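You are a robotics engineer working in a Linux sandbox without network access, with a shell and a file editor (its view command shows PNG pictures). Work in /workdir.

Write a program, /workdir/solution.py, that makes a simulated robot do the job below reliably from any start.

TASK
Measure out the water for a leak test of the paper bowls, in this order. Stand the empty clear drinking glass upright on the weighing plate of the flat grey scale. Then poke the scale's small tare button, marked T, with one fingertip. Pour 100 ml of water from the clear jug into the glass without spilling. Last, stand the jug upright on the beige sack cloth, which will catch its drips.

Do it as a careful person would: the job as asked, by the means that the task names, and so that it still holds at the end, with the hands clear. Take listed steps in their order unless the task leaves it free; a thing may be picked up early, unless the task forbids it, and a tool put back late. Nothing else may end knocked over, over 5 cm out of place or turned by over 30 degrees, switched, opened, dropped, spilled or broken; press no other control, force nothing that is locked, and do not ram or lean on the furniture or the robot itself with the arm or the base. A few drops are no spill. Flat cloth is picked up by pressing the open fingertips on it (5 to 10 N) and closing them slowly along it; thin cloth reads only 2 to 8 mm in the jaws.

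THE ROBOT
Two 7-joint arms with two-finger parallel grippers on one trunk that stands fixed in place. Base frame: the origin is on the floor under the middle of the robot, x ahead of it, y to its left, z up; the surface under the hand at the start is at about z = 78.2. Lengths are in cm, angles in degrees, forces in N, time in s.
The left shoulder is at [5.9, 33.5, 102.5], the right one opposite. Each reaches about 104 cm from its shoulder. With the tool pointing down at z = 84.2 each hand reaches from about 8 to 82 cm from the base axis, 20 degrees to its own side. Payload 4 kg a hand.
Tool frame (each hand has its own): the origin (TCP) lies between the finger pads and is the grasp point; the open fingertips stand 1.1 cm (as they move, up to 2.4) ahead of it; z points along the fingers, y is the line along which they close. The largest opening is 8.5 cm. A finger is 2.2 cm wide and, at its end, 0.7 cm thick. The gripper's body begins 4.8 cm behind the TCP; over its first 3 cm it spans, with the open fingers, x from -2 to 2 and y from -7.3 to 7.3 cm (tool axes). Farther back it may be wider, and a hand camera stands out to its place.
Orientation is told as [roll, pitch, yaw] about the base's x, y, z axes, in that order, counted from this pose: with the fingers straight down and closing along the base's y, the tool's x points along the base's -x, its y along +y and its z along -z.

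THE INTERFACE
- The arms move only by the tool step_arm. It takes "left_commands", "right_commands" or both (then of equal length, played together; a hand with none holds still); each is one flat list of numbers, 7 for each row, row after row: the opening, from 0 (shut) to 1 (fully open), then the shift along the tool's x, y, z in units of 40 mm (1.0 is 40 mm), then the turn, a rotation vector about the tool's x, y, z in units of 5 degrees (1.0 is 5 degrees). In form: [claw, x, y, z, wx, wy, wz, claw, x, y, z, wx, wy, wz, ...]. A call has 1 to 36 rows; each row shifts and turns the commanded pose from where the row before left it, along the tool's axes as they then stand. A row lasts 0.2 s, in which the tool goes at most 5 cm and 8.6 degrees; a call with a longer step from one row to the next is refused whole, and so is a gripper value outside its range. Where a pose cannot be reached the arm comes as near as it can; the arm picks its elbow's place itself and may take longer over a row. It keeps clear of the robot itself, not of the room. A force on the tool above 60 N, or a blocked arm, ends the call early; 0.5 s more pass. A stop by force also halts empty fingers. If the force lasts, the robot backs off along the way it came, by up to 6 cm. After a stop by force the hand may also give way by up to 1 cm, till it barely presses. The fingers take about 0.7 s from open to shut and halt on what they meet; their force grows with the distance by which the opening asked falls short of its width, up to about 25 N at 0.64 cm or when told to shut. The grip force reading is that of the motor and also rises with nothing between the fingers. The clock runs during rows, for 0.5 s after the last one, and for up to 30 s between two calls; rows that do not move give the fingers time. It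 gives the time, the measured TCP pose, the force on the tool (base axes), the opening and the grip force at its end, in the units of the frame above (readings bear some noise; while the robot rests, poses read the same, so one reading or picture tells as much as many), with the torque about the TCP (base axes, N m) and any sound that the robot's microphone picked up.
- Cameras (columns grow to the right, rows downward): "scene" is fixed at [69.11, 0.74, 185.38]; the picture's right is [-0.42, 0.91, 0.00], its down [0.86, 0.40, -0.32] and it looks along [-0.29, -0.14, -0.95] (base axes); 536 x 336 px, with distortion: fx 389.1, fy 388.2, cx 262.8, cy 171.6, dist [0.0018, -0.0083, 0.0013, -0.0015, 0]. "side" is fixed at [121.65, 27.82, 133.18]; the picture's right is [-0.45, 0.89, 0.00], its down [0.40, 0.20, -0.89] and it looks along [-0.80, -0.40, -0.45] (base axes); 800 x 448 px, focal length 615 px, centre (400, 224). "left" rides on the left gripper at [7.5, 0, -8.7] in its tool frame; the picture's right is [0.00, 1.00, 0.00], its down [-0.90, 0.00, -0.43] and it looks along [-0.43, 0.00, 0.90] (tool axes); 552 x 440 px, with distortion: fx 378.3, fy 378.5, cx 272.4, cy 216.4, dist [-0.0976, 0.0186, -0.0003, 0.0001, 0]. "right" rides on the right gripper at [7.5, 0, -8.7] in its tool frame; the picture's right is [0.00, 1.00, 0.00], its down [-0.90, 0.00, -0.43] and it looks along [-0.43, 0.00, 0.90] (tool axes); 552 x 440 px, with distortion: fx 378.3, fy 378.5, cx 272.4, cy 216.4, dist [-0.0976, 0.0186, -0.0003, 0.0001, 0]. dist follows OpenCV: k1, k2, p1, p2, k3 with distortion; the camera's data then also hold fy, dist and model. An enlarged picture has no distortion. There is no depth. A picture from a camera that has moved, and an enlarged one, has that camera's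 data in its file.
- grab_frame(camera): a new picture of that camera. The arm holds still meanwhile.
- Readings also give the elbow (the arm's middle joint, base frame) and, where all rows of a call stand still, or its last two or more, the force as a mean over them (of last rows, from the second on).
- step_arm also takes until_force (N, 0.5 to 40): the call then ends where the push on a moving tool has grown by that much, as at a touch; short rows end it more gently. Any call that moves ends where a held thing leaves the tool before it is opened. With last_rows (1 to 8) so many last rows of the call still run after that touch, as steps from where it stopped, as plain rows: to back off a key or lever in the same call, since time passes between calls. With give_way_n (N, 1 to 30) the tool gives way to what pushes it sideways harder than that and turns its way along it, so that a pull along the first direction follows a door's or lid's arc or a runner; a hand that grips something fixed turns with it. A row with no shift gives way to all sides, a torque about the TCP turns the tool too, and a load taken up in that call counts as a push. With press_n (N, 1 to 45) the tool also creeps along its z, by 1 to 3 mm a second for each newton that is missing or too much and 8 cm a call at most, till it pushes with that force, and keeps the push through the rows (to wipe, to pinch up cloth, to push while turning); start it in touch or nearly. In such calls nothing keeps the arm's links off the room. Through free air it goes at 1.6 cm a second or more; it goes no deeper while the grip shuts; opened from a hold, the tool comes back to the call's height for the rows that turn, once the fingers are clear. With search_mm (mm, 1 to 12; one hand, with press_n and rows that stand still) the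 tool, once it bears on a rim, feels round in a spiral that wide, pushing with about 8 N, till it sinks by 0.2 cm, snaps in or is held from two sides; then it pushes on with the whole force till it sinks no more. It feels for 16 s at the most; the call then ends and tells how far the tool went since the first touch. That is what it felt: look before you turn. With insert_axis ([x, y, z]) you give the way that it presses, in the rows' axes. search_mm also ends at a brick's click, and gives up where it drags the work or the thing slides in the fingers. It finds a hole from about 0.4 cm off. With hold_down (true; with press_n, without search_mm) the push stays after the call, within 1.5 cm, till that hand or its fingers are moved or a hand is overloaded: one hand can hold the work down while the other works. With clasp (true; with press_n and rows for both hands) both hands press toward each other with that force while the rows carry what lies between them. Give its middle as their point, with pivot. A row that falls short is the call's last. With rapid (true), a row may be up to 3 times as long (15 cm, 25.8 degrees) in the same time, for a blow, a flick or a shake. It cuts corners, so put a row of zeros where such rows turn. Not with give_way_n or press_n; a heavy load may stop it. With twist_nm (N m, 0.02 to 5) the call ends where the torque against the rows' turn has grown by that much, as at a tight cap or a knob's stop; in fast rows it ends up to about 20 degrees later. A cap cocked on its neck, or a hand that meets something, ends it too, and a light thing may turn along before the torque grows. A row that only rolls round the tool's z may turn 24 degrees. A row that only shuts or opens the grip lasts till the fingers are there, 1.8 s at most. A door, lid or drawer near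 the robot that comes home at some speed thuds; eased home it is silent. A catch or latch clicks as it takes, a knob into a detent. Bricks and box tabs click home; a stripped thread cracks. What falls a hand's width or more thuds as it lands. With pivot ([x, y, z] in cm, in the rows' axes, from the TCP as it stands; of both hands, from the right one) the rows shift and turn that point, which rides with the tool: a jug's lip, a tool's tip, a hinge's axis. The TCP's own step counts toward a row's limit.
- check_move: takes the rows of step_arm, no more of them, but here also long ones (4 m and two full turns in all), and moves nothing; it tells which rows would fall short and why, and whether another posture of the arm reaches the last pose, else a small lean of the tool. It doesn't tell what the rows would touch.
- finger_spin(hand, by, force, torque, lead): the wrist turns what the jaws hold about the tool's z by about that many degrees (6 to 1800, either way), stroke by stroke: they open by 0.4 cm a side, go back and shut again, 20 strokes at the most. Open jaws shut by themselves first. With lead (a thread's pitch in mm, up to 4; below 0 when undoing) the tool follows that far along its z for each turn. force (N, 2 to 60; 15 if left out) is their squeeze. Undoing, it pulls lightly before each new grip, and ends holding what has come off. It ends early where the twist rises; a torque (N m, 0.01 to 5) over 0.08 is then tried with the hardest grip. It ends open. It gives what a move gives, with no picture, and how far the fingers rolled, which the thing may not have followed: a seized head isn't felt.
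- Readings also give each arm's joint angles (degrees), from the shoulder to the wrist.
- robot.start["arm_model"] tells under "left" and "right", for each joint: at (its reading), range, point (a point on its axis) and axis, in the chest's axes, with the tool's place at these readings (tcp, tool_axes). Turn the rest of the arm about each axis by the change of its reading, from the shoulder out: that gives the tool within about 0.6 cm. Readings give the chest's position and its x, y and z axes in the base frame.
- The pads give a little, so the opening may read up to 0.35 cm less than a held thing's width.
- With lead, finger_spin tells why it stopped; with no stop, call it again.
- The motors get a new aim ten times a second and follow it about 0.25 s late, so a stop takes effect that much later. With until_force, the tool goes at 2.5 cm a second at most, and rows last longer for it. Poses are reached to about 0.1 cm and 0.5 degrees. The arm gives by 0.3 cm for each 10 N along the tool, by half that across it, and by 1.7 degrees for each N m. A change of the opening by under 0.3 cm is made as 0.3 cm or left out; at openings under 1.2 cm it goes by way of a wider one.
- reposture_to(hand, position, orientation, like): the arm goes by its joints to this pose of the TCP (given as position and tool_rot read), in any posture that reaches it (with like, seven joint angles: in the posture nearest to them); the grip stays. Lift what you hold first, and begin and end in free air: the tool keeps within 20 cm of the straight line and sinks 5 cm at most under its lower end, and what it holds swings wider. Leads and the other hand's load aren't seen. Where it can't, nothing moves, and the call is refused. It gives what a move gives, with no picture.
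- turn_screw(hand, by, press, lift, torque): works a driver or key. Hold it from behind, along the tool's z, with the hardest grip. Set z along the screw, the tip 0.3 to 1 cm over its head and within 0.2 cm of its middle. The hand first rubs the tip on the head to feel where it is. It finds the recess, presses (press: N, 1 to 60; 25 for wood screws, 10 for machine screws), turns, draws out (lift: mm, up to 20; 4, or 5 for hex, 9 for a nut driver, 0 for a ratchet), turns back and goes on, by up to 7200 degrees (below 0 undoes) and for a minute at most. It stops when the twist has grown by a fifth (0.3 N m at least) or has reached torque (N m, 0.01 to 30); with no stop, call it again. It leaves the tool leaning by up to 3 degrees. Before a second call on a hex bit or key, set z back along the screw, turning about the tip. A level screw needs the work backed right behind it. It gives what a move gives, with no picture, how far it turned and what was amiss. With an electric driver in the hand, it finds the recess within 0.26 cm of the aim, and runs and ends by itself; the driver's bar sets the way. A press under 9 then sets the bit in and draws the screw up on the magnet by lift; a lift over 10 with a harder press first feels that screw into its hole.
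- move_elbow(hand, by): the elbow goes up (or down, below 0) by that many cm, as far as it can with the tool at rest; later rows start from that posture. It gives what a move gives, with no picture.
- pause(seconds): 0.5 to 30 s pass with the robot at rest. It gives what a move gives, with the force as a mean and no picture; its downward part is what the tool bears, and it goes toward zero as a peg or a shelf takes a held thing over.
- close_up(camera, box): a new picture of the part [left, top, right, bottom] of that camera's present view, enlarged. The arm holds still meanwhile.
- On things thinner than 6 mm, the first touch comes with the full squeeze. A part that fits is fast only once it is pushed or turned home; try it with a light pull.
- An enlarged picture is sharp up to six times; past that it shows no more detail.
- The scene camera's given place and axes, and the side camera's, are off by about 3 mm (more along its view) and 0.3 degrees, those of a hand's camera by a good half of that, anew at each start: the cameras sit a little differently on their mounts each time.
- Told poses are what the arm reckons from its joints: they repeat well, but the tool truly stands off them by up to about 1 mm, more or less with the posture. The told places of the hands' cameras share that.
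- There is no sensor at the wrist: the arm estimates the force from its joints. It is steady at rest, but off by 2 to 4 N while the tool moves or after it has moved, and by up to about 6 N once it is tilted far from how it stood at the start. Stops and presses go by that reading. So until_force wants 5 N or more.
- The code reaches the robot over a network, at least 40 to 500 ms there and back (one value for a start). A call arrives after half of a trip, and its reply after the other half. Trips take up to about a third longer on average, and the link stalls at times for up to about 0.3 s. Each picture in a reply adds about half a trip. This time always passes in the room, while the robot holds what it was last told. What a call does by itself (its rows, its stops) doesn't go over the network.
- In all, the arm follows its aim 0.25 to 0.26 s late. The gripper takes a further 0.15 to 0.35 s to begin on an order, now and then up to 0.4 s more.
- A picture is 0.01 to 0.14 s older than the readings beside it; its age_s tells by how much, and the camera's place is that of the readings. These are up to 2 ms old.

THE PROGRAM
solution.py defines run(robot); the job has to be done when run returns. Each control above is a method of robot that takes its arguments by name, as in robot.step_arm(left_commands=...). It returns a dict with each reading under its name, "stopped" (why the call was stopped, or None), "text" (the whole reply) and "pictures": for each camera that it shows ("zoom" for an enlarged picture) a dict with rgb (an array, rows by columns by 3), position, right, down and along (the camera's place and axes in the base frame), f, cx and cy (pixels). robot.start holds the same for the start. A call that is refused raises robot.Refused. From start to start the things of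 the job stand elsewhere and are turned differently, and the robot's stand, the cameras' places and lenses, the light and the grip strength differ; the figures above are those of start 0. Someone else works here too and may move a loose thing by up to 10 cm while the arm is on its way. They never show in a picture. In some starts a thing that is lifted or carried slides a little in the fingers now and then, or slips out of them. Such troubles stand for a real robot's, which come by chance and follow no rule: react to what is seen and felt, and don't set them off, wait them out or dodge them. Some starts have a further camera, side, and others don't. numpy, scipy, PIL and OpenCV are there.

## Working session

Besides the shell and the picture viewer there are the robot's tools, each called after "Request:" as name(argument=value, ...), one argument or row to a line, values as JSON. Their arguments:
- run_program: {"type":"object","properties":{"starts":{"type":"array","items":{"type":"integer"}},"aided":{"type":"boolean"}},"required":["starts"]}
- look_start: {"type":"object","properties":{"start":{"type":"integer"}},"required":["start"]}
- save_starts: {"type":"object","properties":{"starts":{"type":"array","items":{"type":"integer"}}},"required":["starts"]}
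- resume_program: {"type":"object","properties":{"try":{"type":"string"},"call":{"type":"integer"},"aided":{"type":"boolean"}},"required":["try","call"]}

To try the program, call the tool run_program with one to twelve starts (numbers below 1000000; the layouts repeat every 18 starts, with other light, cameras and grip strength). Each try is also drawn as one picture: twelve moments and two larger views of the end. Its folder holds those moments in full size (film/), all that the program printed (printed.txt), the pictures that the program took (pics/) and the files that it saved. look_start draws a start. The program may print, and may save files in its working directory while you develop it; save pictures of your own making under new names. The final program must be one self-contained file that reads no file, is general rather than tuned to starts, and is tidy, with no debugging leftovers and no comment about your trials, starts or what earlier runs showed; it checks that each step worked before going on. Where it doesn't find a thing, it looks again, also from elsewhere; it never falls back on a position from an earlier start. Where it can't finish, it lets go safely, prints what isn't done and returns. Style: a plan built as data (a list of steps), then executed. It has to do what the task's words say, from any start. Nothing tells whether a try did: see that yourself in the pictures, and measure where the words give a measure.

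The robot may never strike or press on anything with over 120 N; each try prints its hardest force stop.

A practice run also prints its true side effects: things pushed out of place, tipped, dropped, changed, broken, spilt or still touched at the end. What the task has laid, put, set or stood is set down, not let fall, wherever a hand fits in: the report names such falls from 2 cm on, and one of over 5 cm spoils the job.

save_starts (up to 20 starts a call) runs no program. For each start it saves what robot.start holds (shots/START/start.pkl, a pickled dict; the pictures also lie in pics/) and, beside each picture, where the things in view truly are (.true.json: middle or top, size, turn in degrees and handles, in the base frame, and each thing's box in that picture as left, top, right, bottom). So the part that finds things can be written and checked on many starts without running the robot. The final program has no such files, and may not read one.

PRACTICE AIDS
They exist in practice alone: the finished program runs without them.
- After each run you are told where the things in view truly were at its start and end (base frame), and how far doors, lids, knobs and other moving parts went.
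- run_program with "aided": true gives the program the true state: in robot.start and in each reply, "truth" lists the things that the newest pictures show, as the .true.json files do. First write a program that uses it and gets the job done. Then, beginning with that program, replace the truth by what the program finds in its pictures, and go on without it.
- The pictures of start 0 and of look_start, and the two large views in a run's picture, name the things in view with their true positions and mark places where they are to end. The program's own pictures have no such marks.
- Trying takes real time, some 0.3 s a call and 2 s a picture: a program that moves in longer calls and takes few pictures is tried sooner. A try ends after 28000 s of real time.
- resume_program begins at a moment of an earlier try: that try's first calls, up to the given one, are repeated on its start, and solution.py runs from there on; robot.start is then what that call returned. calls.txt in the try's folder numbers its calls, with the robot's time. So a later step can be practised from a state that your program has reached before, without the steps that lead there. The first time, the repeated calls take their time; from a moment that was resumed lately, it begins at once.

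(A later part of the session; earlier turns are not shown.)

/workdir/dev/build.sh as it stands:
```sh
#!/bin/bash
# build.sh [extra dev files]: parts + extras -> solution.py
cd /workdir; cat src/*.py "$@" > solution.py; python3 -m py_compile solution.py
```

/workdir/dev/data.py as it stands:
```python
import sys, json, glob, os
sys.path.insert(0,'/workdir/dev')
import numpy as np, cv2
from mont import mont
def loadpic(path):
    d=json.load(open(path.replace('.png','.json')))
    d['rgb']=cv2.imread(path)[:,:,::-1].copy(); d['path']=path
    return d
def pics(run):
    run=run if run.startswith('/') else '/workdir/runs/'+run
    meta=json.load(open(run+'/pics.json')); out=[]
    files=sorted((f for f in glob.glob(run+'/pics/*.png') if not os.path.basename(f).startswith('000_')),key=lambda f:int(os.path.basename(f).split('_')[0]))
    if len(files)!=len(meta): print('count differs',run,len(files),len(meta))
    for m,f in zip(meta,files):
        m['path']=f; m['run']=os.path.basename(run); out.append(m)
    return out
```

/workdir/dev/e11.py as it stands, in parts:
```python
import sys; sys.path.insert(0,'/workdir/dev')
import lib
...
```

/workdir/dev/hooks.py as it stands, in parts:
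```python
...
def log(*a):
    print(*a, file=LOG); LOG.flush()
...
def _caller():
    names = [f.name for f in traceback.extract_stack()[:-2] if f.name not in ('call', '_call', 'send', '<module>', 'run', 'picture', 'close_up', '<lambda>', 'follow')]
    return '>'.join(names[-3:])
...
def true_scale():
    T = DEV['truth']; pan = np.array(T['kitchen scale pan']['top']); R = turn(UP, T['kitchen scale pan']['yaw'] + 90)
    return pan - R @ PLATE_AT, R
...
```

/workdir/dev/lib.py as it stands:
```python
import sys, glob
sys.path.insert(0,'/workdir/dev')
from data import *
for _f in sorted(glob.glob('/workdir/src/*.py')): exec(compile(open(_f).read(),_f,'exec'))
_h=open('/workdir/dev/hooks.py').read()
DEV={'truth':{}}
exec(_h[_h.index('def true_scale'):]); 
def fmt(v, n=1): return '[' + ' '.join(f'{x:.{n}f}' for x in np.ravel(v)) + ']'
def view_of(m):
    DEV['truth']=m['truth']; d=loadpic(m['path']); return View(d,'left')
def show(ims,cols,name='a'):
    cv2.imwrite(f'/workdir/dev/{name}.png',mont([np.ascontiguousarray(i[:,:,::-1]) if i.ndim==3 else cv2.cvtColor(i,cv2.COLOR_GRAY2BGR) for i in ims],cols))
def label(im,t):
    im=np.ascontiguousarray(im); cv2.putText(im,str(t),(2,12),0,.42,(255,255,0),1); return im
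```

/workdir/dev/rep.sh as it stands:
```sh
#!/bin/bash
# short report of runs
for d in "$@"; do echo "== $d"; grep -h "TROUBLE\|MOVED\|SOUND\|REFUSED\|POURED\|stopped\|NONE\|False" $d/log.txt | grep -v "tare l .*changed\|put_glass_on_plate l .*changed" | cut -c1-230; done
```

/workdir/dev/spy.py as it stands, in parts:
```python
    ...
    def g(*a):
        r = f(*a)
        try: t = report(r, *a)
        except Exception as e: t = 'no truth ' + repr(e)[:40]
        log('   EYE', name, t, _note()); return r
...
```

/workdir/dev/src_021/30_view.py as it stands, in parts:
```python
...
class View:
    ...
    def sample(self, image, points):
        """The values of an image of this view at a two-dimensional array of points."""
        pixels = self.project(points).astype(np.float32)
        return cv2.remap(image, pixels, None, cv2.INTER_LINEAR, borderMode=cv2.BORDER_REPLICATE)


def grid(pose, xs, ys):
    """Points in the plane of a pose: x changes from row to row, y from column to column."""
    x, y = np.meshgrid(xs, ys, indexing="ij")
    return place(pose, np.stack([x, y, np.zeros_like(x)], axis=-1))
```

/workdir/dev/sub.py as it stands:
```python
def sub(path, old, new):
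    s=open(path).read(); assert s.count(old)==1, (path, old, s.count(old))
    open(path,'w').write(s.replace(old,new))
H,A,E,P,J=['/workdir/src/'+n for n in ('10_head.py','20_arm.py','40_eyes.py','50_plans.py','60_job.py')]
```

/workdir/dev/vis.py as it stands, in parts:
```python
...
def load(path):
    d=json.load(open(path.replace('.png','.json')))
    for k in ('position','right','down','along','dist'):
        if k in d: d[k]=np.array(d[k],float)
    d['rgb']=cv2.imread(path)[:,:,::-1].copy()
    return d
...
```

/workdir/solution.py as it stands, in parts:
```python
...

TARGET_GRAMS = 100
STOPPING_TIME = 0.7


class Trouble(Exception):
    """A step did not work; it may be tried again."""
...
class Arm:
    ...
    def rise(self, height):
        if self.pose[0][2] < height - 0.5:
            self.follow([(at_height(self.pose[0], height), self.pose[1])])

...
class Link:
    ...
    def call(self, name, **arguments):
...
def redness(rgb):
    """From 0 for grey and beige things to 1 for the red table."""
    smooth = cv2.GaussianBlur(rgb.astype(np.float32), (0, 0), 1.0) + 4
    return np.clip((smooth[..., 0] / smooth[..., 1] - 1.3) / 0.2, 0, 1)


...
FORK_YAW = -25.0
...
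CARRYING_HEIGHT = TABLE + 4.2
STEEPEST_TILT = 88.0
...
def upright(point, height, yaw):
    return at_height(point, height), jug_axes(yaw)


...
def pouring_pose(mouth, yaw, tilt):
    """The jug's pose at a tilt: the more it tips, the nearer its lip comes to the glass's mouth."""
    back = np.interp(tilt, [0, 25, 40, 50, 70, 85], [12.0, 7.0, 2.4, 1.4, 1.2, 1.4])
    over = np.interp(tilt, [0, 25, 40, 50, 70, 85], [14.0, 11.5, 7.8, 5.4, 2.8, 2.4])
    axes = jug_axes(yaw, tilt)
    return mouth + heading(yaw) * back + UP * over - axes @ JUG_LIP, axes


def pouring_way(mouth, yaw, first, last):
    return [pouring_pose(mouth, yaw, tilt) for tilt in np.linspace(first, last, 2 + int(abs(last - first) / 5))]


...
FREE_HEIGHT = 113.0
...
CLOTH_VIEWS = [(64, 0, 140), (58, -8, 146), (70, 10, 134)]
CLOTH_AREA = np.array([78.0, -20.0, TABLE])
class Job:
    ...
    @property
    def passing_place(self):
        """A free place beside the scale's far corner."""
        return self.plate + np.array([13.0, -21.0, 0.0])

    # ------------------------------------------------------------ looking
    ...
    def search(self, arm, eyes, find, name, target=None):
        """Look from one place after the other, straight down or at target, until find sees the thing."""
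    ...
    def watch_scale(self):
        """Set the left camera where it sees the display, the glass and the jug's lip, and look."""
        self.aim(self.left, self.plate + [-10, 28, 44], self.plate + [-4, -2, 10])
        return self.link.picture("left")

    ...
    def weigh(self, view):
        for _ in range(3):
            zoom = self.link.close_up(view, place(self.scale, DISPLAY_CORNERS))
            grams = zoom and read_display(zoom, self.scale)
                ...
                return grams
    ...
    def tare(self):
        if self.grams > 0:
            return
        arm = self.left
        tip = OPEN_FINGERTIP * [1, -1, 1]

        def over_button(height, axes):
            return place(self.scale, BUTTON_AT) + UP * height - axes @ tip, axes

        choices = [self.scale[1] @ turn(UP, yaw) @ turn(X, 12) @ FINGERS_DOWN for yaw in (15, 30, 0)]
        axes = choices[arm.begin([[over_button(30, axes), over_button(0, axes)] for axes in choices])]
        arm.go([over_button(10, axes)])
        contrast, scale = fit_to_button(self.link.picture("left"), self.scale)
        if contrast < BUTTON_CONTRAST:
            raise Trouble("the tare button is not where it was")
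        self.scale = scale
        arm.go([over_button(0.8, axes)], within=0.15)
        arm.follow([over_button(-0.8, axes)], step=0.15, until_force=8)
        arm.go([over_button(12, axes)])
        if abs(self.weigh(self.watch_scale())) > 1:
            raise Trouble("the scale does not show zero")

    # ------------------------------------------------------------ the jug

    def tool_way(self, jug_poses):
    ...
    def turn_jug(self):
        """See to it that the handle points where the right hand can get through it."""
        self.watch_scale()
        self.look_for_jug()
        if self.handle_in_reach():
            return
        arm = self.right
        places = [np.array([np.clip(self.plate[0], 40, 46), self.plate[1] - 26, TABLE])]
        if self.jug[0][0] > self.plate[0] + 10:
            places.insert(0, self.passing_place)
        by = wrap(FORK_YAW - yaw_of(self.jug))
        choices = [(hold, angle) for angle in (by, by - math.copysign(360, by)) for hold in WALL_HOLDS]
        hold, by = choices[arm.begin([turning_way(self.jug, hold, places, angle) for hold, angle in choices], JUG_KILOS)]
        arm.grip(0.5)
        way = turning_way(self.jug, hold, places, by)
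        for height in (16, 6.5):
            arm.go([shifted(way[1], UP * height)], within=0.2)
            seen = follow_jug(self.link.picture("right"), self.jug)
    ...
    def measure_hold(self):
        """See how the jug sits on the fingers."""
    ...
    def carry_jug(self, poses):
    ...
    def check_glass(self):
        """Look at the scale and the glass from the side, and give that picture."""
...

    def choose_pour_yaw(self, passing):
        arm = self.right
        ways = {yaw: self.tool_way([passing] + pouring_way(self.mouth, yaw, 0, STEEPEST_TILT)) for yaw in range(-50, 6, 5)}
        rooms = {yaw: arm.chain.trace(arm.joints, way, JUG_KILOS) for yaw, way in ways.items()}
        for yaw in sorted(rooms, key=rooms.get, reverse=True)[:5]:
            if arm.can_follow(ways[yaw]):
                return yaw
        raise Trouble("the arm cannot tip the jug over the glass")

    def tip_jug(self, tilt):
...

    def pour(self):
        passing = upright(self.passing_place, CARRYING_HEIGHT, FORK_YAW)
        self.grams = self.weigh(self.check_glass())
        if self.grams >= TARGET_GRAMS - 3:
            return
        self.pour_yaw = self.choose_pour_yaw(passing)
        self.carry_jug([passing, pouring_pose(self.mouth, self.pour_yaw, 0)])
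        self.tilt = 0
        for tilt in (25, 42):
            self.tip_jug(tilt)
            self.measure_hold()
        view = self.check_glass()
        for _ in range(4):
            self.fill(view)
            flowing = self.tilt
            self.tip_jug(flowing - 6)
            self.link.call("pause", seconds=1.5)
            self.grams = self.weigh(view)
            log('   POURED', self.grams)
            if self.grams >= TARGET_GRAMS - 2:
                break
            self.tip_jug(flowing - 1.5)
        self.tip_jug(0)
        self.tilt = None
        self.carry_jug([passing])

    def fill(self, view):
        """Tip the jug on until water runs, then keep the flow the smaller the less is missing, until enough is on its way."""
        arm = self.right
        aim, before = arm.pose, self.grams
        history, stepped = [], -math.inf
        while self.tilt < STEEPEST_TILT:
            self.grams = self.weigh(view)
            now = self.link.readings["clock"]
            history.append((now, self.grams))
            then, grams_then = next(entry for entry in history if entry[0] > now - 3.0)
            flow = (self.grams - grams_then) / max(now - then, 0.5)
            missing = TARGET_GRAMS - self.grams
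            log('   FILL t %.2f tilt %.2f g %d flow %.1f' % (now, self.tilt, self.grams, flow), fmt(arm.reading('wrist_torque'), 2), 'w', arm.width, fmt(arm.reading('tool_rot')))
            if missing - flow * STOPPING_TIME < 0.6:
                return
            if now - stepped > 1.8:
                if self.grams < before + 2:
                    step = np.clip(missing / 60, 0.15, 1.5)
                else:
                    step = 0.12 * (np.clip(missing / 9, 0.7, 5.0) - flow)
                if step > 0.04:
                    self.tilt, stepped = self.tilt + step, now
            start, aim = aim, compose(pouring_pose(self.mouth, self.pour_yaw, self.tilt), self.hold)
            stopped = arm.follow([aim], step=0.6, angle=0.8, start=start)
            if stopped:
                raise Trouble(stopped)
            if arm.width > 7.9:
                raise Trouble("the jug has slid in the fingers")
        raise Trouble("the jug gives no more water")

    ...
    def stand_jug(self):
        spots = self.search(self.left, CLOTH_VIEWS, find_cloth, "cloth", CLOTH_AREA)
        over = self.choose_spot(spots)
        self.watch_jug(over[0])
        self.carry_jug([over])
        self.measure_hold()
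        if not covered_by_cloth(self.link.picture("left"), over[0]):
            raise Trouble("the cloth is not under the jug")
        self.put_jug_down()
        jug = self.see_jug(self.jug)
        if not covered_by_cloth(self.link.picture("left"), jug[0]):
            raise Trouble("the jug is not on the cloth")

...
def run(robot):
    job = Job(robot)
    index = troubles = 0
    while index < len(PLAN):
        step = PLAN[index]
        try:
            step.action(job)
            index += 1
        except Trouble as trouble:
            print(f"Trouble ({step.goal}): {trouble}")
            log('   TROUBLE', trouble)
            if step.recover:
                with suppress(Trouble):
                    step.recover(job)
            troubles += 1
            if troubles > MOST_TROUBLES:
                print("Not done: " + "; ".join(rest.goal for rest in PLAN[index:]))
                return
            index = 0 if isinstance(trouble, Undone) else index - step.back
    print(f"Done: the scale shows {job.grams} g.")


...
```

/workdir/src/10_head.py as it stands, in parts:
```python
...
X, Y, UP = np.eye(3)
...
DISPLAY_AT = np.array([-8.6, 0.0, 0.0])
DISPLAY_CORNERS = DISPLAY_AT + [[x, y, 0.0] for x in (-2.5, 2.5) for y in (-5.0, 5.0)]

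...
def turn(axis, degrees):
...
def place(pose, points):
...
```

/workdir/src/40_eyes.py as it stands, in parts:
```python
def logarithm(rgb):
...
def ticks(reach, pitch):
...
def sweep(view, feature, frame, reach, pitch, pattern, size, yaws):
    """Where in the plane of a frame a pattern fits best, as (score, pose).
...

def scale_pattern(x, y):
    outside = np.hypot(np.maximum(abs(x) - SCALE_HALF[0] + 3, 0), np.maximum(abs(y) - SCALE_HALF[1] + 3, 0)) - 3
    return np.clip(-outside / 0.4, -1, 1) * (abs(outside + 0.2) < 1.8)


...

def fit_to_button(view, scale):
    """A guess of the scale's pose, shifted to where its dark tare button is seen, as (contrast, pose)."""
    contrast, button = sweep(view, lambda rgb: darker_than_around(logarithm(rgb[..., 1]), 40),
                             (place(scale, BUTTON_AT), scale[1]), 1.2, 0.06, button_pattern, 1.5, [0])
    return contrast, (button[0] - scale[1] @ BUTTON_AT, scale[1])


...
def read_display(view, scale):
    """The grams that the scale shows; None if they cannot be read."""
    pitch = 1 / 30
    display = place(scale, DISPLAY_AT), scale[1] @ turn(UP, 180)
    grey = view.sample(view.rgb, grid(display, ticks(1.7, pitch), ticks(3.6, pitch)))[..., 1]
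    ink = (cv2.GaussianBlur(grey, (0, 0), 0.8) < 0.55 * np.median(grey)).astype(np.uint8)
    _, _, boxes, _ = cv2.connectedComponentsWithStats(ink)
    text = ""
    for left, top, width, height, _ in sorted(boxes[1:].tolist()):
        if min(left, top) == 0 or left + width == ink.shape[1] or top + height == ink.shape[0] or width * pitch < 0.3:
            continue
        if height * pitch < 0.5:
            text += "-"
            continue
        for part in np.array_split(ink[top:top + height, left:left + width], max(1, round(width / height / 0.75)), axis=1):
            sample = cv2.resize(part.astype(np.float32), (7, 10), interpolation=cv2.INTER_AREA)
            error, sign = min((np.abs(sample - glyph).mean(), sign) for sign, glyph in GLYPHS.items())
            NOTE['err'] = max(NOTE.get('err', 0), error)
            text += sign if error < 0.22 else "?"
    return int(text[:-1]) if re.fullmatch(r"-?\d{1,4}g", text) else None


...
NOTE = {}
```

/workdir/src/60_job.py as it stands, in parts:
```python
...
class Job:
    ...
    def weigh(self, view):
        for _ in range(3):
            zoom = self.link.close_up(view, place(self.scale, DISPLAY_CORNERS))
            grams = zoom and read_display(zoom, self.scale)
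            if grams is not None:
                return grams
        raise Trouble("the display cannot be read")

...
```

```bash
cd /workdir; python3 - <<'EOF'
import pickle
for s in (200,207):
    d=pickle.load(open(f'shots/{s}/start.pkl','rb')); print([k for k in d]); print(d['chest position'], d['chest axes']); print(d.get('text','')[:300])
EOF
```

```text
['stopped', 'text', 'clock', 'left_position', 'left_tool_rot', 'left_ft_force', 'left_wrist_torque', 'left_width', 'left_finger_force', 'left_joint angles', 'left_elbow', 'right_position', 'right_tool_rot', 'right_ft_force', 'right_wrist_torque', 'right_width', 'right_finger_force', 'right_joint angles', 'right_elbow', 'chest position', 'chest axes', 'pictures', 'arm_model']
[-0.0, -0.01, 102.47] [[1.0, -0.0002, 0.0], [0.0002, 1.0, 0.0], [0.0, 0.0, 1.0]]
clock: 0.0
left_position: [44.02, 13.28, 111.74]
left_tool_rot: [0.0, 0.0, 0.0]
left_ft_force: [0.0, 0.0, 0.0]
left_wrist_torque: [0.0, 0.0, 0.0]
left_width: 8.52
left_finger_force: 0.0
left_joint angles: [6.2, 18.3, -30.9, 74.0, 9.3, 90.1, 144.2]
left_elbow: [18.9, 32.2, 142.5]
right_position: [34.
['stopped', 'text', 'clock', 'left_position', 'left_tool_rot', 'left_ft_force', 'left_wrist_torque', 'left_width', 'left_finger_force', 'left_joint angles', 'left_elbow', 'right_position', 'right_tool_rot', 'right_ft_force', 'right_wrist_torque', 'right_width', 'right_finger_force', 'right_joint angles', 'right_elbow', 'chest position', 'chest axes', 'pictures', 'arm_model']
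[-0.01, 0.0, 102.48] [[1.0, -0.0002, 0.0], [0.0002, 1.0, 0.0], [0.0, 0.0, 1.0]]
clock: 0.0
left_position: [42.76, 16.89, 115.16]
left_tool_rot: [0.0, -0.1, 0.1]
left_ft_force: [0.0, 0.0, 0.0]
left_wrist_torque: [0.0, 0.0, 0.0]
left_width: 8.53
left_finger_force: 0.0
left_joint angles: [4.2, 13.8, -26.4, 72.8, 6.1, 94.7, 150.5]
left_elbow: [15.78, 32.87, 143.4]
right_position: [
```

```bash
cd /workdir; python3 - <<'EOF'
import sys; sys.path.insert(0,'/workdir/dev')
from sub import *
sub(E,"smooth[..., 1] - 1.3) / 0.2, 0, 1)","smooth[..., 1] - 1.24) / 0.15, 0, 1)")
sub(H,"TARGET_GRAMS = 100\n","TARGET_GRAMS = 100\nENOUGH_GRAMS = 97\nMOST_GRAMS = 106\n")
sub(J,'''    def passing_place(self):
        """A free place beside the scale's far corner."""
        return self.plate + np.array([13.0, -21.0, 0.0])
''','''    def passing_pose(self):
        """The carried jug's pose over a free place beside the scale's far corner."""
        return upright(self.plate + [13.0, -21.0, 0.0], CARRYING_HEIGHT, FORK_YAW)
''')
sub(J,"places.insert(0, self.passing_place)","places.insert(0, self.passing_pose[0])")
sub(J,'''    def choose_pour_yaw(self, passing):
        arm = self.right
        ways = {yaw: self.tool_way([passing] + pouring_way(self.mouth, yaw, 0, STEEPEST_TILT)) for yaw in range(-50, 6, 5)}
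''','''    def choose_pour_yaw(self):
        """The direction of the handle that leaves the arm the most room to tip the jug."""
        arm = self.right
        ways = {yaw: self.tool_way([self.passing_pose] + pouring_way(self.mouth, yaw, 0, STEEPEST_TILT))
                for yaw in range(-50, 6, 5)}
''')
s=open(J).read()
a=s.index("    def pour(self):"); b=s.index("    def fill(self, view):")
s=s[:a]+'''    def pour(self):
        self.grams = self.weigh(self.check_glass())
        if self.grams >= ENOUGH_GRAMS:
            return
        self.pour_yaw = self.choose_pour_yaw()
        self.carry_jug([self.passing_pose, pouring_pose(self.mouth, self.pour_yaw, 0)])
        self.tilt = 0
        for tilt in (25, 42):
            self.tip_jug(tilt)
            self.measure_hold()
        view = self.check_glass()
        for _ in range(4):
            self.fill(view)
            flowing = self.tilt
            self.tip_jug(flowing - 6)
            self.link.call("pause", seconds=1.5)
            self.grams = self.weigh(view)
            log('   POURED', self.grams)
            if self.grams >= ENOUGH_GRAMS:
                break
            self.tip_jug(flowing - 1.5)
        else:
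            raise Trouble("the water does not arrive in the glass")
        self.tip_jug(0)
        self.tilt = None

'''+s[b:]
open(J,'w').write(s)
sub(J,'''        spots = self.search(self.left, CLOTH_VIEWS, find_cloth, "cloth", CLOTH_AREA)
''','''        self.carry_jug([self.passing_pose])
        spots = self.search(self.left, CLOTH_VIEWS, find_cloth, "cloth", CLOTH_AREA)
''')
sub(J,'''        self.carry_jug([over])
        self.measure_hold()
''','''        self.carry_jug([over])
''')
sub(J,'''        self.watch_scale()


Step''','''        """Draw both hands well away, and see that the glass and its water are still on the scale."""
        self.right.rise(FREE_HEIGHT + 6)
        self.grams = self.weigh(self.check_glass())


# After a trouble the step's recover lets go safely, and the plan goes on from back steps earlier.
Step''')
sub(J,'''    print(f"Done: the scale shows {job.grams} g.")''','''    if ENOUGH_GRAMS - 1 <= job.grams <= MOST_GRAMS:
        print(f"Done: the scale shows {job.grams} g.")
    else:
        print(f"Not done: the glass holds {job.grams} ml of water instead of {TARGET_GRAMS}.")''')
EOF
cat > dev/final.sh <<'EOF'
#!/bin/bash
cd /workdir; cat src/*.py | grep -v "NOTE\|^ *log(" > solution.py; python3 -m py_compile solution.py
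EOF
chmod +x dev/final.sh; dev/final.sh; python3 - <<'EOF'
import ast,re
s=open('/workdir/solution.py').read(); t=ast.parse(s)
names=set()
for n in ast.walk(t):
    if isinstance(n,(ast.FunctionDef,ast.ClassDef)): names.add(n.name)
    if isinstance(n,ast.Name) and isinstance(n.ctx,ast.Store): names.add(n.id)
    if isinstance(n,ast.Attribute) and isinstance(n.ctx,ast.Store): names.add(n.attr)
print([n for n in names if len(re.findall(r'\b'+n+r'\b',s))<2]); print(max(map(len,s.split('\n'))), len(s.split('\n')))
EOF
sed -i "s/'call', '_call',/'call', '_call', '_call2', '_run_code', '_run_module_as_main',/" dev/hooks.py; dev/build.sh dev/hooks.py dev/spy.py
```

```text
['run']
129 1203
```

Request:
run_program(
  starts=[200,201,202,203,204,205,206,207],
  aided=true,
)

```text
start 200: the program ran to its end; ended at 310 s after 282 calls; force stops 0; side effects: none; picture: runs/027_start200/film.png
truly, at the start (base frame, cm): tumbler middle [51.9, 21.3, 82.8], turned 93.0 degrees; kitchen scale pan top [48.3, 5.0, 80.0], turned -90.0 degrees; kitchen scale tare button middle [37.9, -0.5, 80.1], slid to -0.0 (shut 0.0, open 0.2); water jug middle [40.5, -30.1, 88.7], turned -4.0 degrees; sack cloth middle [85.7, -20.9, 79.0], its own corners [[74.3, 10.0, 78.3], [59.2, -34.9, 78.5], [96.3, -52.5, 79.4], [112.5, -4.9, 78.8]], 94% lying open; kitchen scale middle [46.5, 5.0, 79.1], turned -90.0 degrees; paper offcut middle [66.3, 26.8, 78.7], turned -89.0 degrees; paper offcut middle [69.6, 24.4, 78.5], turned -86.0 degrees; paper offcut middle [65.2, 32.3, 78.5], turned -90.0 degrees; paper offcut middle [70.1, 28.7, 78.7], turned -90.0 degrees; long paper trimming middle [68.6, 31.0, 79.2], its own corners [[61.8, 36.6, 79.0], [65.0, 32.0, 79.6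], [76.0, 26.0, 78.5], [62.9, 37.5, 78.9]], 100% lying open; paper offcut middle [67.4, 33.0, 78.7], turned -90.0 degrees
truly, at the end (base frame, cm): tumbler middle [48.6, 5.1, 84.6], turned 93.0 degrees; kitchen scale pan top [48.3, 5.0, 80.0], turned -90.0 degrees; kitchen scale tare button middle [37.9, -0.5, 80.1], slid to -0.0 (shut 0.0, open 0.2); water jug middle [82.6, -18.2, 88.8], turned -75.0 degrees; sack cloth middle [85.4, -21.1, 78.8], its own corners [[74.4, 10.1, 78.3], [58.7, -36.2, 78.5], [96.3, -52.4, 79.5], [112.6, -4.9, 78.8]], 96% lying open; kitchen scale middle [46.5, 5.0, 79.1], turned -90.0 degrees
truly, parts that move: kitchen scale tare button slides from 0 (shut) to 2 (open) mm: -0 at the start, -0 to 2 on the way, -0 at the end
Trouble (stand the glass on the weighing plate): the glass is not where it was
Done: the scale shows 99 g.

start 201: the program ran to its end; ended at 290 s after 272 calls; force stops 0; side effects: none; picture: runs/027_start201/film.png
truly, at the start (base frame, cm): tumbler middle [30.0, 43.5, 82.8], turned -149.0 degrees; kitchen scale pan top [38.3, 0.0, 80.0], turned -90.0 degrees; kitchen scale tare button middle [27.9, -5.5, 80.1], slid to -0.0 (shut 0.0, open 0.2); water jug middle [34.0, -34.0, 88.7], turned -35.0 degrees; sack cloth middle [75.7, -25.9, 79.0], its own corners [[64.3, 5.0, 78.3], [49.2, -39.8, 78.5], [86.3, -57.5, 79.4], [102.5, -9.9, 78.8]], 94% lying open; paper offcut middle [55.2, 27.3, 78.5], turned -90.0 degrees; paper offcut middle [57.0, 31.6, 80.9], turned -99.0 degrees; paper offcut middle [56.3, 21.8, 78.7], turned -89.0 degrees; paper offcut middle [57.4, 28.0, 78.7], turned -90.0 degrees; long paper trimming middle [58.6, 26.0, 79.2], its own corners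 [[51.8, 31.6, 79.0], [55.0, 27.0, 79.6], [66.0, 21.0, 78.5], [52.9, 32.5, 78.9]], 100% lying open; paper offcut middle [58.4, 27.4, 78.9], turned -89.0 degrees; paper offcut middle [60.1, 23.7, 78.7], turned -90.0 degrees; paper offcut middle [56.6, 32.9, 78.4], turned -90.0 degrees; paper offcut middle [59.6, 19.4, 78.5], turned -86.0 degrees; paper offcut middle [65.4, 26.3, 80.6], turned -90.0 degrees; kitchen scale middle [36.5, 0.0, 79.1], turned -90.0 degrees
truly, at the end (base frame, cm): tumbler middle [38.3, 0.0, 84.6], turned -147.0 degrees; kitchen scale pan top [38.3, 0.0, 80.0], turned -90.0 degrees; kitchen scale tare button middle [27.9, -5.5, 80.1], slid to -0.0 (shut 0.0, open 0.2); water jug middle [72.6, -20.3, 88.8], turned -57.0 degrees; sack cloth middle [75.4, -26.1, 78.8], its own corners [[64.4, 5.1, 78.3], [48.7, -41.2, 78.5], [86.3, -57.4, 79.7], [102.6, -10.0, 78.8]], 96% lying open; kitchen scale middle [36.5, 0.0, 79.1], turned -90.0 degrees
truly, parts that move: kitchen scale tare button slides from 0 (shut) to 2 (open) mm: -0 at the start, -0 to 2 on the way, -0 at the end
Trouble (stand the glass on the weighing plate): the glass is not where it was
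Done: the scale shows 101 g.

start 202: the program ran to its end; ended at 343 s after 280 calls; force stops 0; side effects: none; picture: runs/027_start202/film.png
truly, at the start (base frame, cm): tumbler middle [39.1, 35.5, 82.8], turned 33.0 degrees; kitchen scale pan top [43.3, 5.0, 80.0], turned -90.0 degrees; kitchen scale tare button middle [32.9, -0.5, 80.1], slid to -0.0 (shut 0.0, open 0.2); water jug middle [44.7, -25.9, 88.7], turned -88.0 degrees; sack cloth middle [80.7, -20.9, 79.0], its own corners [[69.3, 10.0, 78.3], [54.2, -34.8, 78.5], [91.3, -52.5, 79.4], [107.5, -4.9, 78.8]], 94% lying open; kitchen scale middle [41.5, 5.0, 79.1], turned -90.0 degrees
truly, at the end (base frame, cm): tumbler middle [43.5, 4.9, 84.6], turned 33.0 degrees; kitchen scale pan top [43.3, 5.0, 80.0], turned -90.0 degrees; kitchen scale tare button middle [32.9, -0.5, 80.1], slid to -0.0 (shut 0.0, open 0.2); water jug middle [77.2, -20.1, 88.8], turned -59.0 degrees; sack cloth middle [80.4, -21.1, 78.8], its own corners [[69.3, 10.0, 78.3], [53.6, -36.2, 78.5], [91.3, -52.4, 79.5], [107.6, -4.9, 78.8]], 96% lying open; kitchen scale middle [41.5, 5.0, 79.1], turned -90.0 degrees
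truly, parts that move: kitchen scale tare button slides from 0 (shut) to 2 (open) mm: -0 at the start, -0 to 2 on the way, -0 at the end
Done: the scale shows 104 g.

start 203: the program ran to its end; ended at 643 s after 332 calls; force stops 0; side effects: none; picture: runs/027_start203/film.png
truly, at the start (base frame, cm): tumbler middle [44.8, 24.3, 82.8], turned 146.0 degrees; kitchen scale pan top [43.3, 5.0, 80.0], turned -90.0 degrees; kitchen scale tare button middle [32.9, -0.5, 80.1], slid to -0.0 (shut 0.0, open 0.2); water jug middle [45.5, -37.7, 88.7], turned 87.0 degrees; sack cloth middle [80.7, -20.9, 79.0], its own corners [[69.3, 10.0, 78.3], [54.2, -34.8, 78.5], [91.3, -52.5, 79.4], [107.5, -4.9, 78.8]], 94% lying open; kitchen scale middle [41.5, 5.0, 79.1], turned -90.0 degrees; paper offcut middle [61.3, 26.8, 78.7], turned -89.0 degrees; paper offcut middle [64.6, 24.4, 78.5], turned -86.0 degrees; paper offcut middle [60.2, 32.3, 78.5], turned -90.0 degrees; long paper trimming middle [63.6, 31.0, 79.2], its own corners [[56.8, 36.6, 79.0], [60.0, 32.0, 79.6], [71.0, 26.0, 78.5], [57.9, 37.5, 78.9]], 100% lying open; paper offcut middle [65.1, 28.7, 78.7], turned -90.0 degrees; paper offcut middle [62.4, 33.0, 78.7], turned -90.0 degrees; paper offcut middle [63.4, 32.4, 78.9], turned -89.0 degrees; paper offcut middle [62.0, 36.6, 80.9], turned -99.0 degrees; paper offcut middle [70.4, 31.3, 80.6], turned -90.0 degrees
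truly, at the end (base frame, cm): tumbler middle [43.4, 4.5, 84.6], turned 146.0 degrees; kitchen scale pan top [43.3, 5.0, 80.0], turned -90.0 degrees; kitchen scale tare button middle [32.9, -0.5, 80.1], slid to -0.0 (shut 0.0, open 0.2); water jug middle [47.1, -22.6, 88.7], turned -9.0 degrees; sack cloth middle [80.7, -20.9, 79.0], its own corners [[69.3, 10.0, 78.3], [54.2, -34.8, 78.5], [91.3, -52.5, 79.4], [107.5, -4.9, 78.8]], 94% lying open; kitchen scale middle [41.5, 5.0, 79.1], turned -90.0 degrees
truly, parts that move: kitchen scale tare button slides from 0 (shut) to 2 (open) mm: -0 at the start, -0 to 2 on the way, -0 at the end
Trouble (pour 100 ml into the glass): the display cannot be read
Trouble (pour 100 ml into the glass): the display cannot be read
Trouble (pour 100 ml into the glass): the display cannot be read
Trouble (pour 100 ml into the glass): the display cannot be read
Trouble (pour 100 ml into the glass): the display cannot be read
Trouble (pour 100 ml into the glass): the display cannot be read
Trouble (pour 100 ml into the glass): the display cannot be read
Trouble (pour 100 ml into the glass): the display cannot be read
Trouble (pour 100 ml into the glass): the display cannot be read
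Not done: pour 100 ml into the glass; stand the jug on the cloth; clear the hands

start 204: the program ran to its end; ended at 254 s after 260 calls; force stops 0; side effects: none; picture: runs/027_start204/film.png
truly, at the start (base frame, cm): tumbler middle [46.4, 24.0, 82.8], turned 112.0 degrees; kitchen scale pan top [43.3, 5.0, 80.0], turned -90.0 degrees; kitchen scale tare button middle [32.9, -0.5, 80.1], slid to -0.0 (shut 0.0, open 0.2); water jug middle [39.4, -30.1, 88.7], turned -47.0 degrees; sack cloth middle [80.7, -20.9, 79.0], its own corners [[69.3, 10.0, 78.3], [54.2, -34.8, 78.5], [91.3, -52.5, 79.4], [107.5, -4.9, 78.8]], 94% lying open; kitchen scale middle [41.5, 5.0, 79.1], turned -90.0 degrees; paper offcut middle [61.3, 26.8, 78.7], turned -89.0 degrees; paper offcut middle [64.6, 24.4, 78.5], turned -86.0 degrees; paper offcut middle [60.2, 32.3, 78.5], turned -90.0 degrees; long paper trimming middle [63.6, 31.0, 79.2], its own corners [[56.8, 36.6, 79.0], [60.0, 32.0, 79.6], [71.0, 26.0, 78.5], [57.9, 37.5, 78.9]], 100% lying open; paper offcut middle [65.1, 28.7, 78.7], turned -90.0 degrees; paper offcut middle [62.4, 33.0, 78.7], turned -90.0 degrees; paper offcut middle [63.4, 32.4, 78.9], turned -89.0 degrees; paper offcut middle [62.0, 36.6, 80.9], turned -99.0 degrees
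truly, at the end (base frame, cm): tumbler middle [43.6, 5.0, 84.6], turned 112.0 degrees; kitchen scale pan top [43.3, 5.0, 80.0], turned -90.0 degrees; kitchen scale tare button middle [32.9, -0.5, 80.1], slid to -0.0 (shut 0.0, open 0.2); water jug middle [77.5, -19.9, 88.8], turned -59.0 degrees; sack cloth middle [80.4, -21.1, 78.8], its own corners [[69.3, 10.0, 78.3], [53.6, -36.2, 78.5], [91.3, -52.4, 79.5], [107.6, -4.9, 78.8]], 96% lying open; kitchen scale middle [41.5, 5.0, 79.1], turned -90.0 degrees
truly, parts that move: kitchen scale tare button slides from 0 (shut) to 2 (open) mm: -0 at the start, -0 to 1.5 on the way, -0 at the end
Done: the scale shows 98 g.

start 205: the program ran to its end; ended at 301 s after 263 calls; force stops 0; side effects: none; picture: runs/027_start205/film.png
truly, at the start (base frame, cm): tumbler middle [34.9, 16.6, 82.8], turned -98.0 degrees; kitchen scale pan top [38.3, 0.0, 80.0], turned -90.0 degrees; kitchen scale tare button middle [27.9, -5.5, 80.1], slid to -0.0 (shut 0.0, open 0.2); water jug middle [35.5, -30.8, 88.7], turned 165.0 degrees; sack cloth middle [75.7, -25.9, 79.0], its own corners [[64.3, 5.0, 78.3], [49.2, -39.8, 78.5], [86.3, -57.5, 79.4], [102.5, -9.9, 78.8]], 94% lying open; paper offcut middle [56.3, 21.8, 78.7], turned -89.0 degrees; kitchen scale middle [36.5, 0.0, 79.1], turned -90.0 degrees; paper offcut middle [59.6, 19.4, 78.5], turned -86.0 degrees; paper offcut middle [55.2, 27.3, 78.5], turned -90.0 degrees; long paper trimming middle [58.6, 26.0, 79.2], its own corners [[51.8, 31.6, 79.0], [55.0, 27.0, 79.6], [66.0, 21.0, 78.5], [52.9, 32.5, 78.9]], 100% lying open; paper offcut middle [60.1, 23.7, 78.7], turned -90.0 degrees; paper offcut middle [57.0, 31.6, 80.9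], turned -99.0 degrees; paper offcut middle [57.4, 28.0, 78.7], turned -90.0 degrees; paper offcut middle [58.4, 27.4, 78.9], turned -89.0 degrees; paper offcut middle [65.4, 26.3, 80.6], turned -90.0 degrees; paper offcut middle [56.6, 32.9, 78.4], turned -90.0 degrees
truly, at the end (base frame, cm): tumbler middle [37.9, -0.3, 84.6], turned -94.0 degrees; kitchen scale pan top [38.3, 0.0, 80.0], turned -90.0 degrees; kitchen scale tare button middle [27.9, -5.5, 80.1], slid to -0.0 (shut 0.0, open 0.2); water jug middle [71.5, -23.5, 88.8], turned -44.0 degrees; sack cloth middle [75.4, -26.1, 78.8], its own corners [[64.4, 5.1, 78.3], [48.7, -41.2, 78.5], [86.3, -57.4, 79.6], [102.6, -9.9, 78.8]], 96% lying open; kitchen scale middle [36.5, 0.0, 79.1], turned -90.0 degrees
truly, parts that move: kitchen scale tare button slides from 0 (shut) to 2 (open) mm: -0 at the start, -0 to 2 on the way, -0 at the end
Done: the scale shows 102 g.

start 206: the program ran to its end; ended at 345 s after 262 calls; force stops 0; side effects: none; picture: runs/027_start206/film.png
truly, at the start (base frame, cm): tumbler middle [42.9, 42.5, 82.8], turned -32.0 degrees; kitchen scale pan top [43.3, 5.0, 80.0], turned -90.0 degrees; kitchen scale tare button middle [32.9, -0.5, 80.1], slid to -0.0 (shut 0.0, open 0.2); water jug middle [37.8, -29.1, 88.7], turned 132.0 degrees; sack cloth middle [80.7, -20.9, 79.0], its own corners [[69.3, 10.0, 78.3], [54.2, -34.8, 78.5], [91.3, -52.5, 79.4], [107.5, -4.9, 78.8]], 94% lying open; kitchen scale middle [41.5, 5.0, 79.1], turned -90.0 degrees
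truly, at the end (base frame, cm): tumbler middle [43.6, 5.0, 84.6], turned -32.0 degrees; kitchen scale pan top [43.3, 5.0, 80.0], turned -90.0 degrees; kitchen scale tare button middle [32.9, -0.5, 80.1], slid to -0.0 (shut 0.0, open 0.2); water jug middle [77.4, -19.9, 88.8], turned -58.0 degrees; sack cloth middle [80.4, -21.1, 78.8], its own corners [[69.3, 10.0, 78.3], [53.6, -36.2, 78.5], [91.3, -52.4, 79.5], [107.6, -4.9, 78.8]], 96% lying open; kitchen scale middle [41.5, 5.0, 79.1], turned -90.0 degrees
truly, parts that move: kitchen scale tare button slides from 0 (shut) to 2 (open) mm: -0 at the start, -0 to 2 on the way, -0 at the end
Done: the scale shows 100 g.

start 207: the program ran to its end; ended at 291 s after 261 calls; force stops 0; side effects: none; picture: runs/027_start207/film.png
truly, at the start (base frame, cm): tumbler middle [38.5, 23.1, 82.8], turned 91.0 degrees; kitchen scale pan top [48.3, 5.0, 80.0], turned -90.0 degrees; kitchen scale tare button middle [37.9, -0.5, 80.1], slid to -0.0 (shut 0.0, open 0.2); water jug middle [48.5, -16.9, 88.7], turned 17.0 degrees; sack cloth middle [85.7, -20.9, 79.0], its own corners [[74.3, 10.0, 78.3], [59.2, -34.9, 78.5], [96.3, -52.5, 79.4], [112.5, -4.9, 78.8]], 94% lying open; kitchen scale middle [46.5, 5.0, 79.1], turned -90.0 degrees; paper offcut middle [66.3, 26.8, 78.7], turned -89.0 degrees
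truly, at the end (base frame, cm): tumbler middle [48.4, 4.8, 84.6], turned 91.0 degrees; kitchen scale pan top [48.3, 5.0, 80.0], turned -90.0 degrees; kitchen scale tare button middle [37.9, -0.5, 80.1], slid to -0.0 (shut 0.0, open 0.2); water jug middle [83.0, -18.0, 88.8], turned -59.0 degrees; sack cloth middle [85.4, -21.1, 78.8], its own corners [[74.3, 10.1, 78.3], [58.7, -36.2, 78.5], [96.3, -52.4, 79.6], [112.6, -4.9, 78.8]], 97% lying open; kitchen scale middle [46.5, 5.0, 79.1], turned -90.0 degrees
truly, parts that move: kitchen scale tare button slides from 0 (shut) to 2 (open) mm: -0 at the start, -0 to 2 on the way, -0 at the end
Done: the scale shows 98 g.
```

```bash
cd /workdir; dev/rep.sh runs/027_start20[01] | cut -c1-120; grep -n "read_display\|find_scale\|TROUBLE\|check_glass>watch\|tare>watch" runs/027_start203/log.txt | cut -c1-110 | head -16; python3 - <<'EOF'
import sys; sys.path.insert(0,'/workdir/dev')
from lib import *
ms=pics('/workdir/runs/027_start203')
w=[i for i,m in enumerate(ms) if 'weigh' in m['who']]
show([cv2.resize(view_of(ms[i]).rgb,(440,350)) for i in (w[0]-1,w[0],w[1]-2,w[1],w[4],w[7])],3)
EOF
```

```text
== runs/027_start200
   !! MOVED tumbler [51.9, 21.3, 82.8] -> [46.0, 21.9, 82.8] 93.0 0
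   !! MOVED tumbler [46.0, 21.9, 82.8] -> [45.4, 22.0, 82.8] 93.0 0
   EYE find_glass NONE strength=0.16 g78.2=0.30 g80.0=0.38
   TROUBLE the glass is not where it was
   POURED 99
== runs/027_start201
   !! MOVED tumbler [30.0, 43.5, 82.8] -> [33.1, 38.4, 82.8] -147.0 0
   !! MOVED tumbler [33.1, 38.4, 82.8] -> [33.6, 37.7, 82.8] -147.0 0
   EYE find_glass NONE strength=0.07 g78.2=0.22 g80.0=0.17
   TROUBLE the glass is not where it was
   !! MOVED tumbler [33.6, 37.7, 82.8] -> [33.8, 37.2, 82.8] -147.0 0
   POURED 101
4:   EYE find_scale [0.21 -0.46 0.00][0.0 0.0 -0.5] score=0.93 contrast=0.45
41:   EYE find_scale [0.42 -0.29 0.00][0.0 0.0 -0.5] score=0.86 contrast=0.50
55:40 grab_frame left tare>watch_scale
57:   EYE read_display 0 err=0.08
109:80 grab_frame left pour>check_glass>watch_scale
113:   EYE read_display None err=0.08
115:   EYE read_display None err=0.09
117:   EYE read_display None err=0.08
118:   TROUBLE the display cannot be read
146:108 grab_frame left pour>check_glass>watch_scale
150:   EYE read_display None err=0.10
152:   EYE read_display None err=0.10
154:   EYE read_display None err=0.09
155:   TROUBLE the display cannot be read
183:136 grab_frame left pour>check_glass>watch_scale
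187:   EYE read_display None err=0.09
```

View /workdir/dev/a.png

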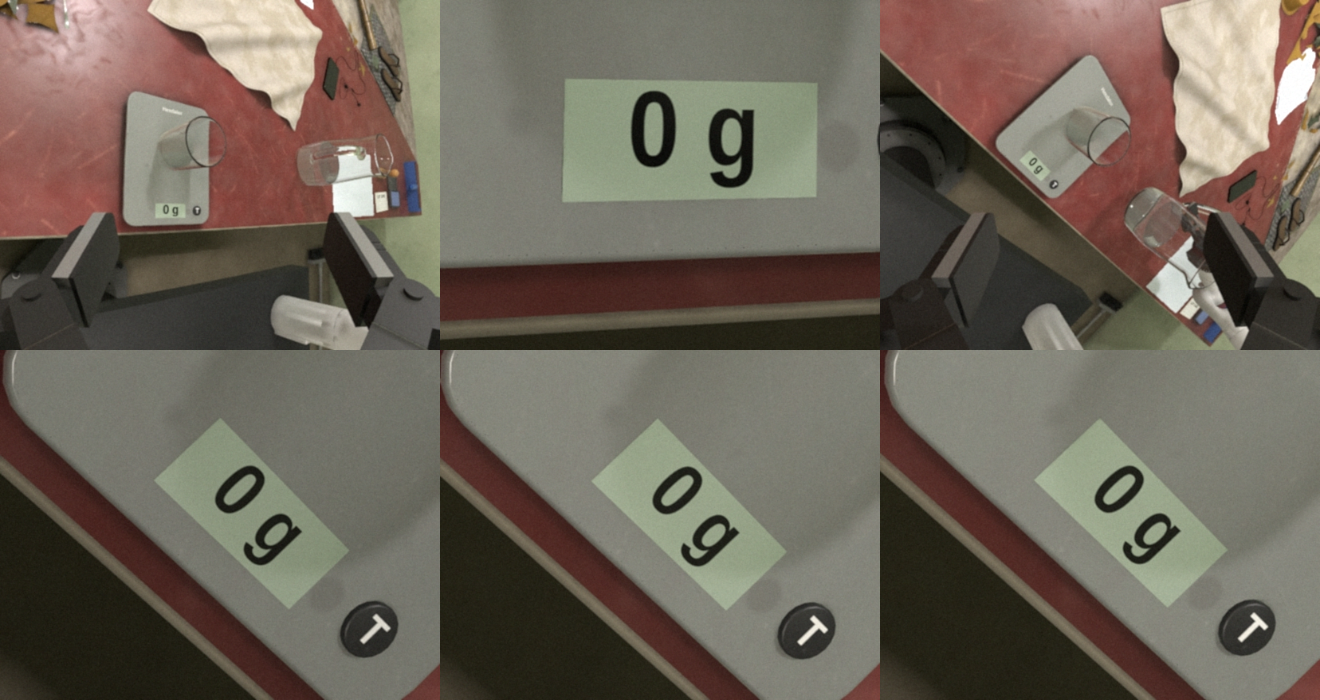

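```bash
cd /workdir; cat > dev/e12.py <<'EOF'
import sys; sys.path.insert(0,'/workdir/dev')
from lib import *
out=[]
for run,idx in (('027_start203',(0,1)),('027_start201',(0,-1)),('027_start202',(1,-1)),('025_start14',(-20,-3)),('022_start12',(-20,-3)),('022_start7',(-20,-3))):
    ms=[m for m in pics(run) if 'weigh' in m['who']]
    for i in idx:
        v=view_of(ms[i]); sc=true_scale(); d=place(sc,DISPLAY_AT), sc[1]@turn(UP,180)
        rgb=v.sample(v.rgb,grid(d,ticks(2.5,1/30),ticks(5,1/30)))
        f=rgb.astype(np.float32)+4; gr=cv2.GaussianBlur(np.log(f[...,1])-np.log(f[...,0])/2-np.log(f[...,2])/2,(0,0),1.5)
        cv2.rectangle(rgb,(150-108,75-51),(150+108,75+51),(255,0,0),1)
        out+= [label(rgb,run),np.clip(gr*1000,0,255).astype(np.uint8)]
show(out,4)
EOF
python3 dev/e12.py
```

```text
(no output)
```

View /workdir/dev/a.png

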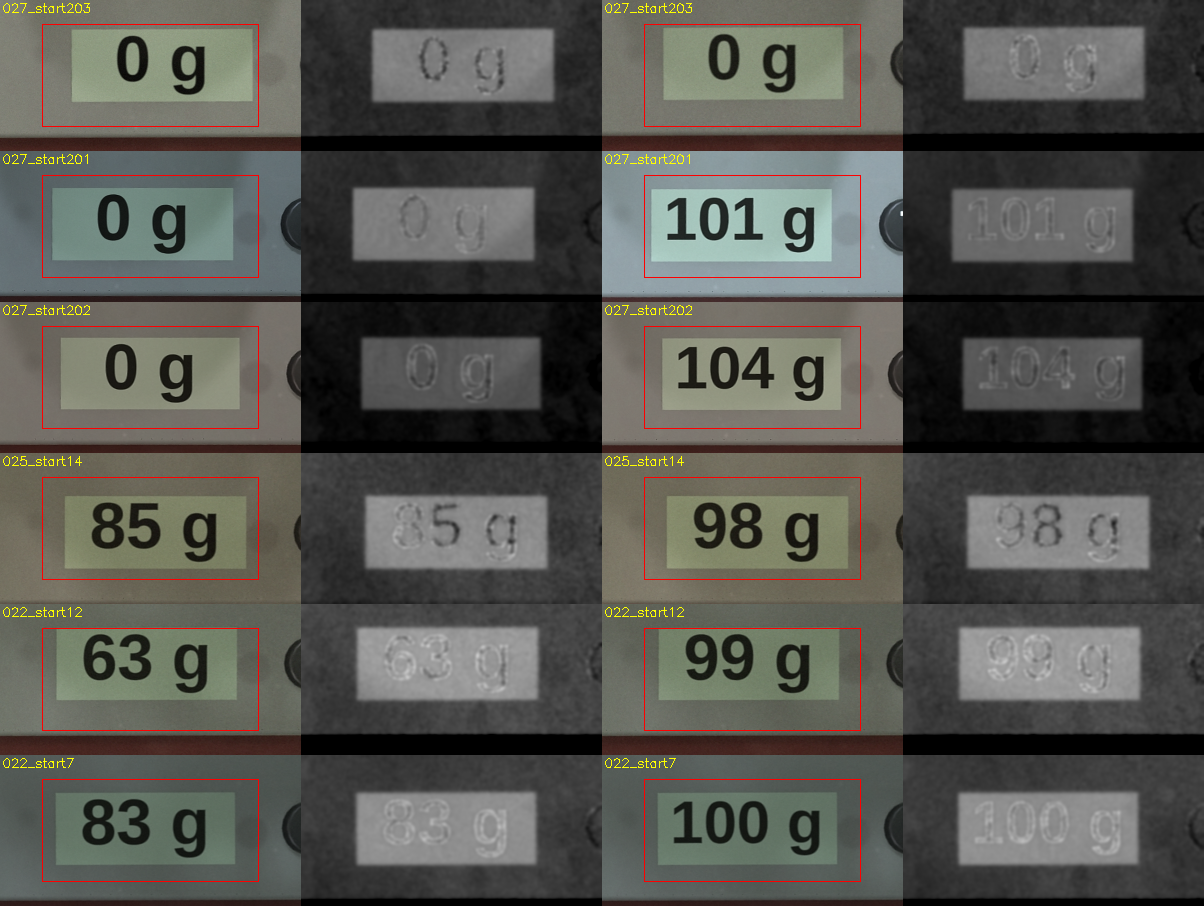

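```bash
cd /workdir; python3 - <<'EOF'
import sys; sys.path.insert(0,'/workdir/dev')
from sub import *
sub(H,"DISPLAY_CORNERS = DISPLAY_AT + [[x, y, 0.0] for x in (-2.5, 2.5) for y in (-5.0, 5.0)]","DISPLAY_HALF = np.array([1.2, 3.0])\nDISPLAY_SURROUND = DISPLAY_AT + [[x, y, 0.0] for x in (-3.0, 3.0) for y in (-5.0, 5.0)]")
sub(J,"DISPLAY_CORNERS","DISPLAY_SURROUND")
sub(E,'''def scale_pattern(x, y):''','''def greenness(rgb):
    """From 0 for the scale's grey to 1 for its green display."""
    tint = logarithm(rgb) @ np.float32([-0.5, 1.0, -0.5])
    return np.clip((tint - np.median(tint)) / 0.07, 0, 1)


def scale_pattern(x, y):''')
sub(E,'''def fit_to_button(view, scale):''','''def display_pattern(x, y):
    outside = np.maximum(abs(x) - DISPLAY_HALF[0], abs(y) - DISPLAY_HALF[1])
    return np.clip(-outside / 0.1, -1, 1) * (outside < 0.4)


def fit_to_button(view, scale):''')
sub(E,'''    display = place(scale, DISPLAY_AT), scale[1] @ turn(UP, 180)
    grey = view.sample(view.rgb, grid(display, ticks(1.7, pitch), ticks(3.6, pitch)))[..., 1]
''','''    _, display = sweep(view, greenness, (place(scale, DISPLAY_AT), scale[1]), 1.6, 0.08, display_pattern, 3.5, [180])
    grey = view.sample(view.rgb, grid(display, *(ticks(half + 0.3, pitch) for half in DISPLAY_HALF)))[..., 1]
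''')
EOF
cat > dev/e13.py <<'EOF'
import sys,time; sys.path.insert(0,'/workdir/dev')
from lib import *
rng=np.random.default_rng(1); n=bad=0; worst=0; T=0
for run in sorted(glob.glob('/workdir/runs/02[257]_*'))[int(sys.argv[1])::2]:
    ms=[m for m in pics(run) if 'weigh' in m['who']]
    logged=re.findall(r'EYE read_display (\S+)',open(run+'/log.txt').read())
    for m,l in zip(ms,logged):
        v=view_of(m); sc=true_scale()
        if '022_start10' in run: continue
        sc=(sc[0]+np.r_[rng.uniform(-.7,.7,2),0], sc[1]@turn(UP,rng.uniform(-1.5,1.5)))
        NOTE.clear(); t=time.time(); r=read_display(v,sc); T+=time.time()-t; n+=1; worst=max(worst,NOTE.get('err',0))
        if str(r)!=l and not (l=='None' and r==0): bad+=1; print(m['path'],r,l,NOTE)
print(n,bad,'worst',worst,'time',T/n)
EOF
python3 dev/e13.py 0 > /tmp/a.txt & python3 dev/e13.py 1 > /tmp/b.txt; wait; tail -n 12 /tmp/a.txt /tmp/b.txt
```

```text
==> /tmp/a.txt <==
742 0 worst 0.11798030130032983 time 0.007812157795435656

==> /tmp/b.txt <==
735 0 worst 0.1154277813088681 time 0.007683865878046776
```

```bash
cd /workdir; python3 - <<'EOF'
import glob,re
for run in sorted(glob.glob('runs/02[0-7]_*')):
    L=[l for l in open(run+'/log.txt') if 'FILL' in l or 'POURED' in l]
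    seq=[]
    for l in L:
        if 'FILL' in l:
            m=re.match(r'\s*FILL t (\S+) tilt (\S+) g (\S+) flow (\S+)',l); seq.append(tuple(map(float,m.groups())))
        else:
            f=int(l.split()[1]); t,ti,g,fl=seq[-1]
            last=max([s[0] for s in seq if s[1]!=ti] or [0])
            print(run[5:],'dt %.1f'%(t-seq[-2][0]),'since step %.1f'%(t-last),'tilt',ti,[int(s[2]) for s in seq[-7:]],'->',f,'(%+d)'%(f-g)); seq=[]
EOF
```

```text
Traceback (most recent call last):
  File "<stdin>", line 7, in <module>
AttributeError: 'NoneType' object has no attribute 'groups'
```

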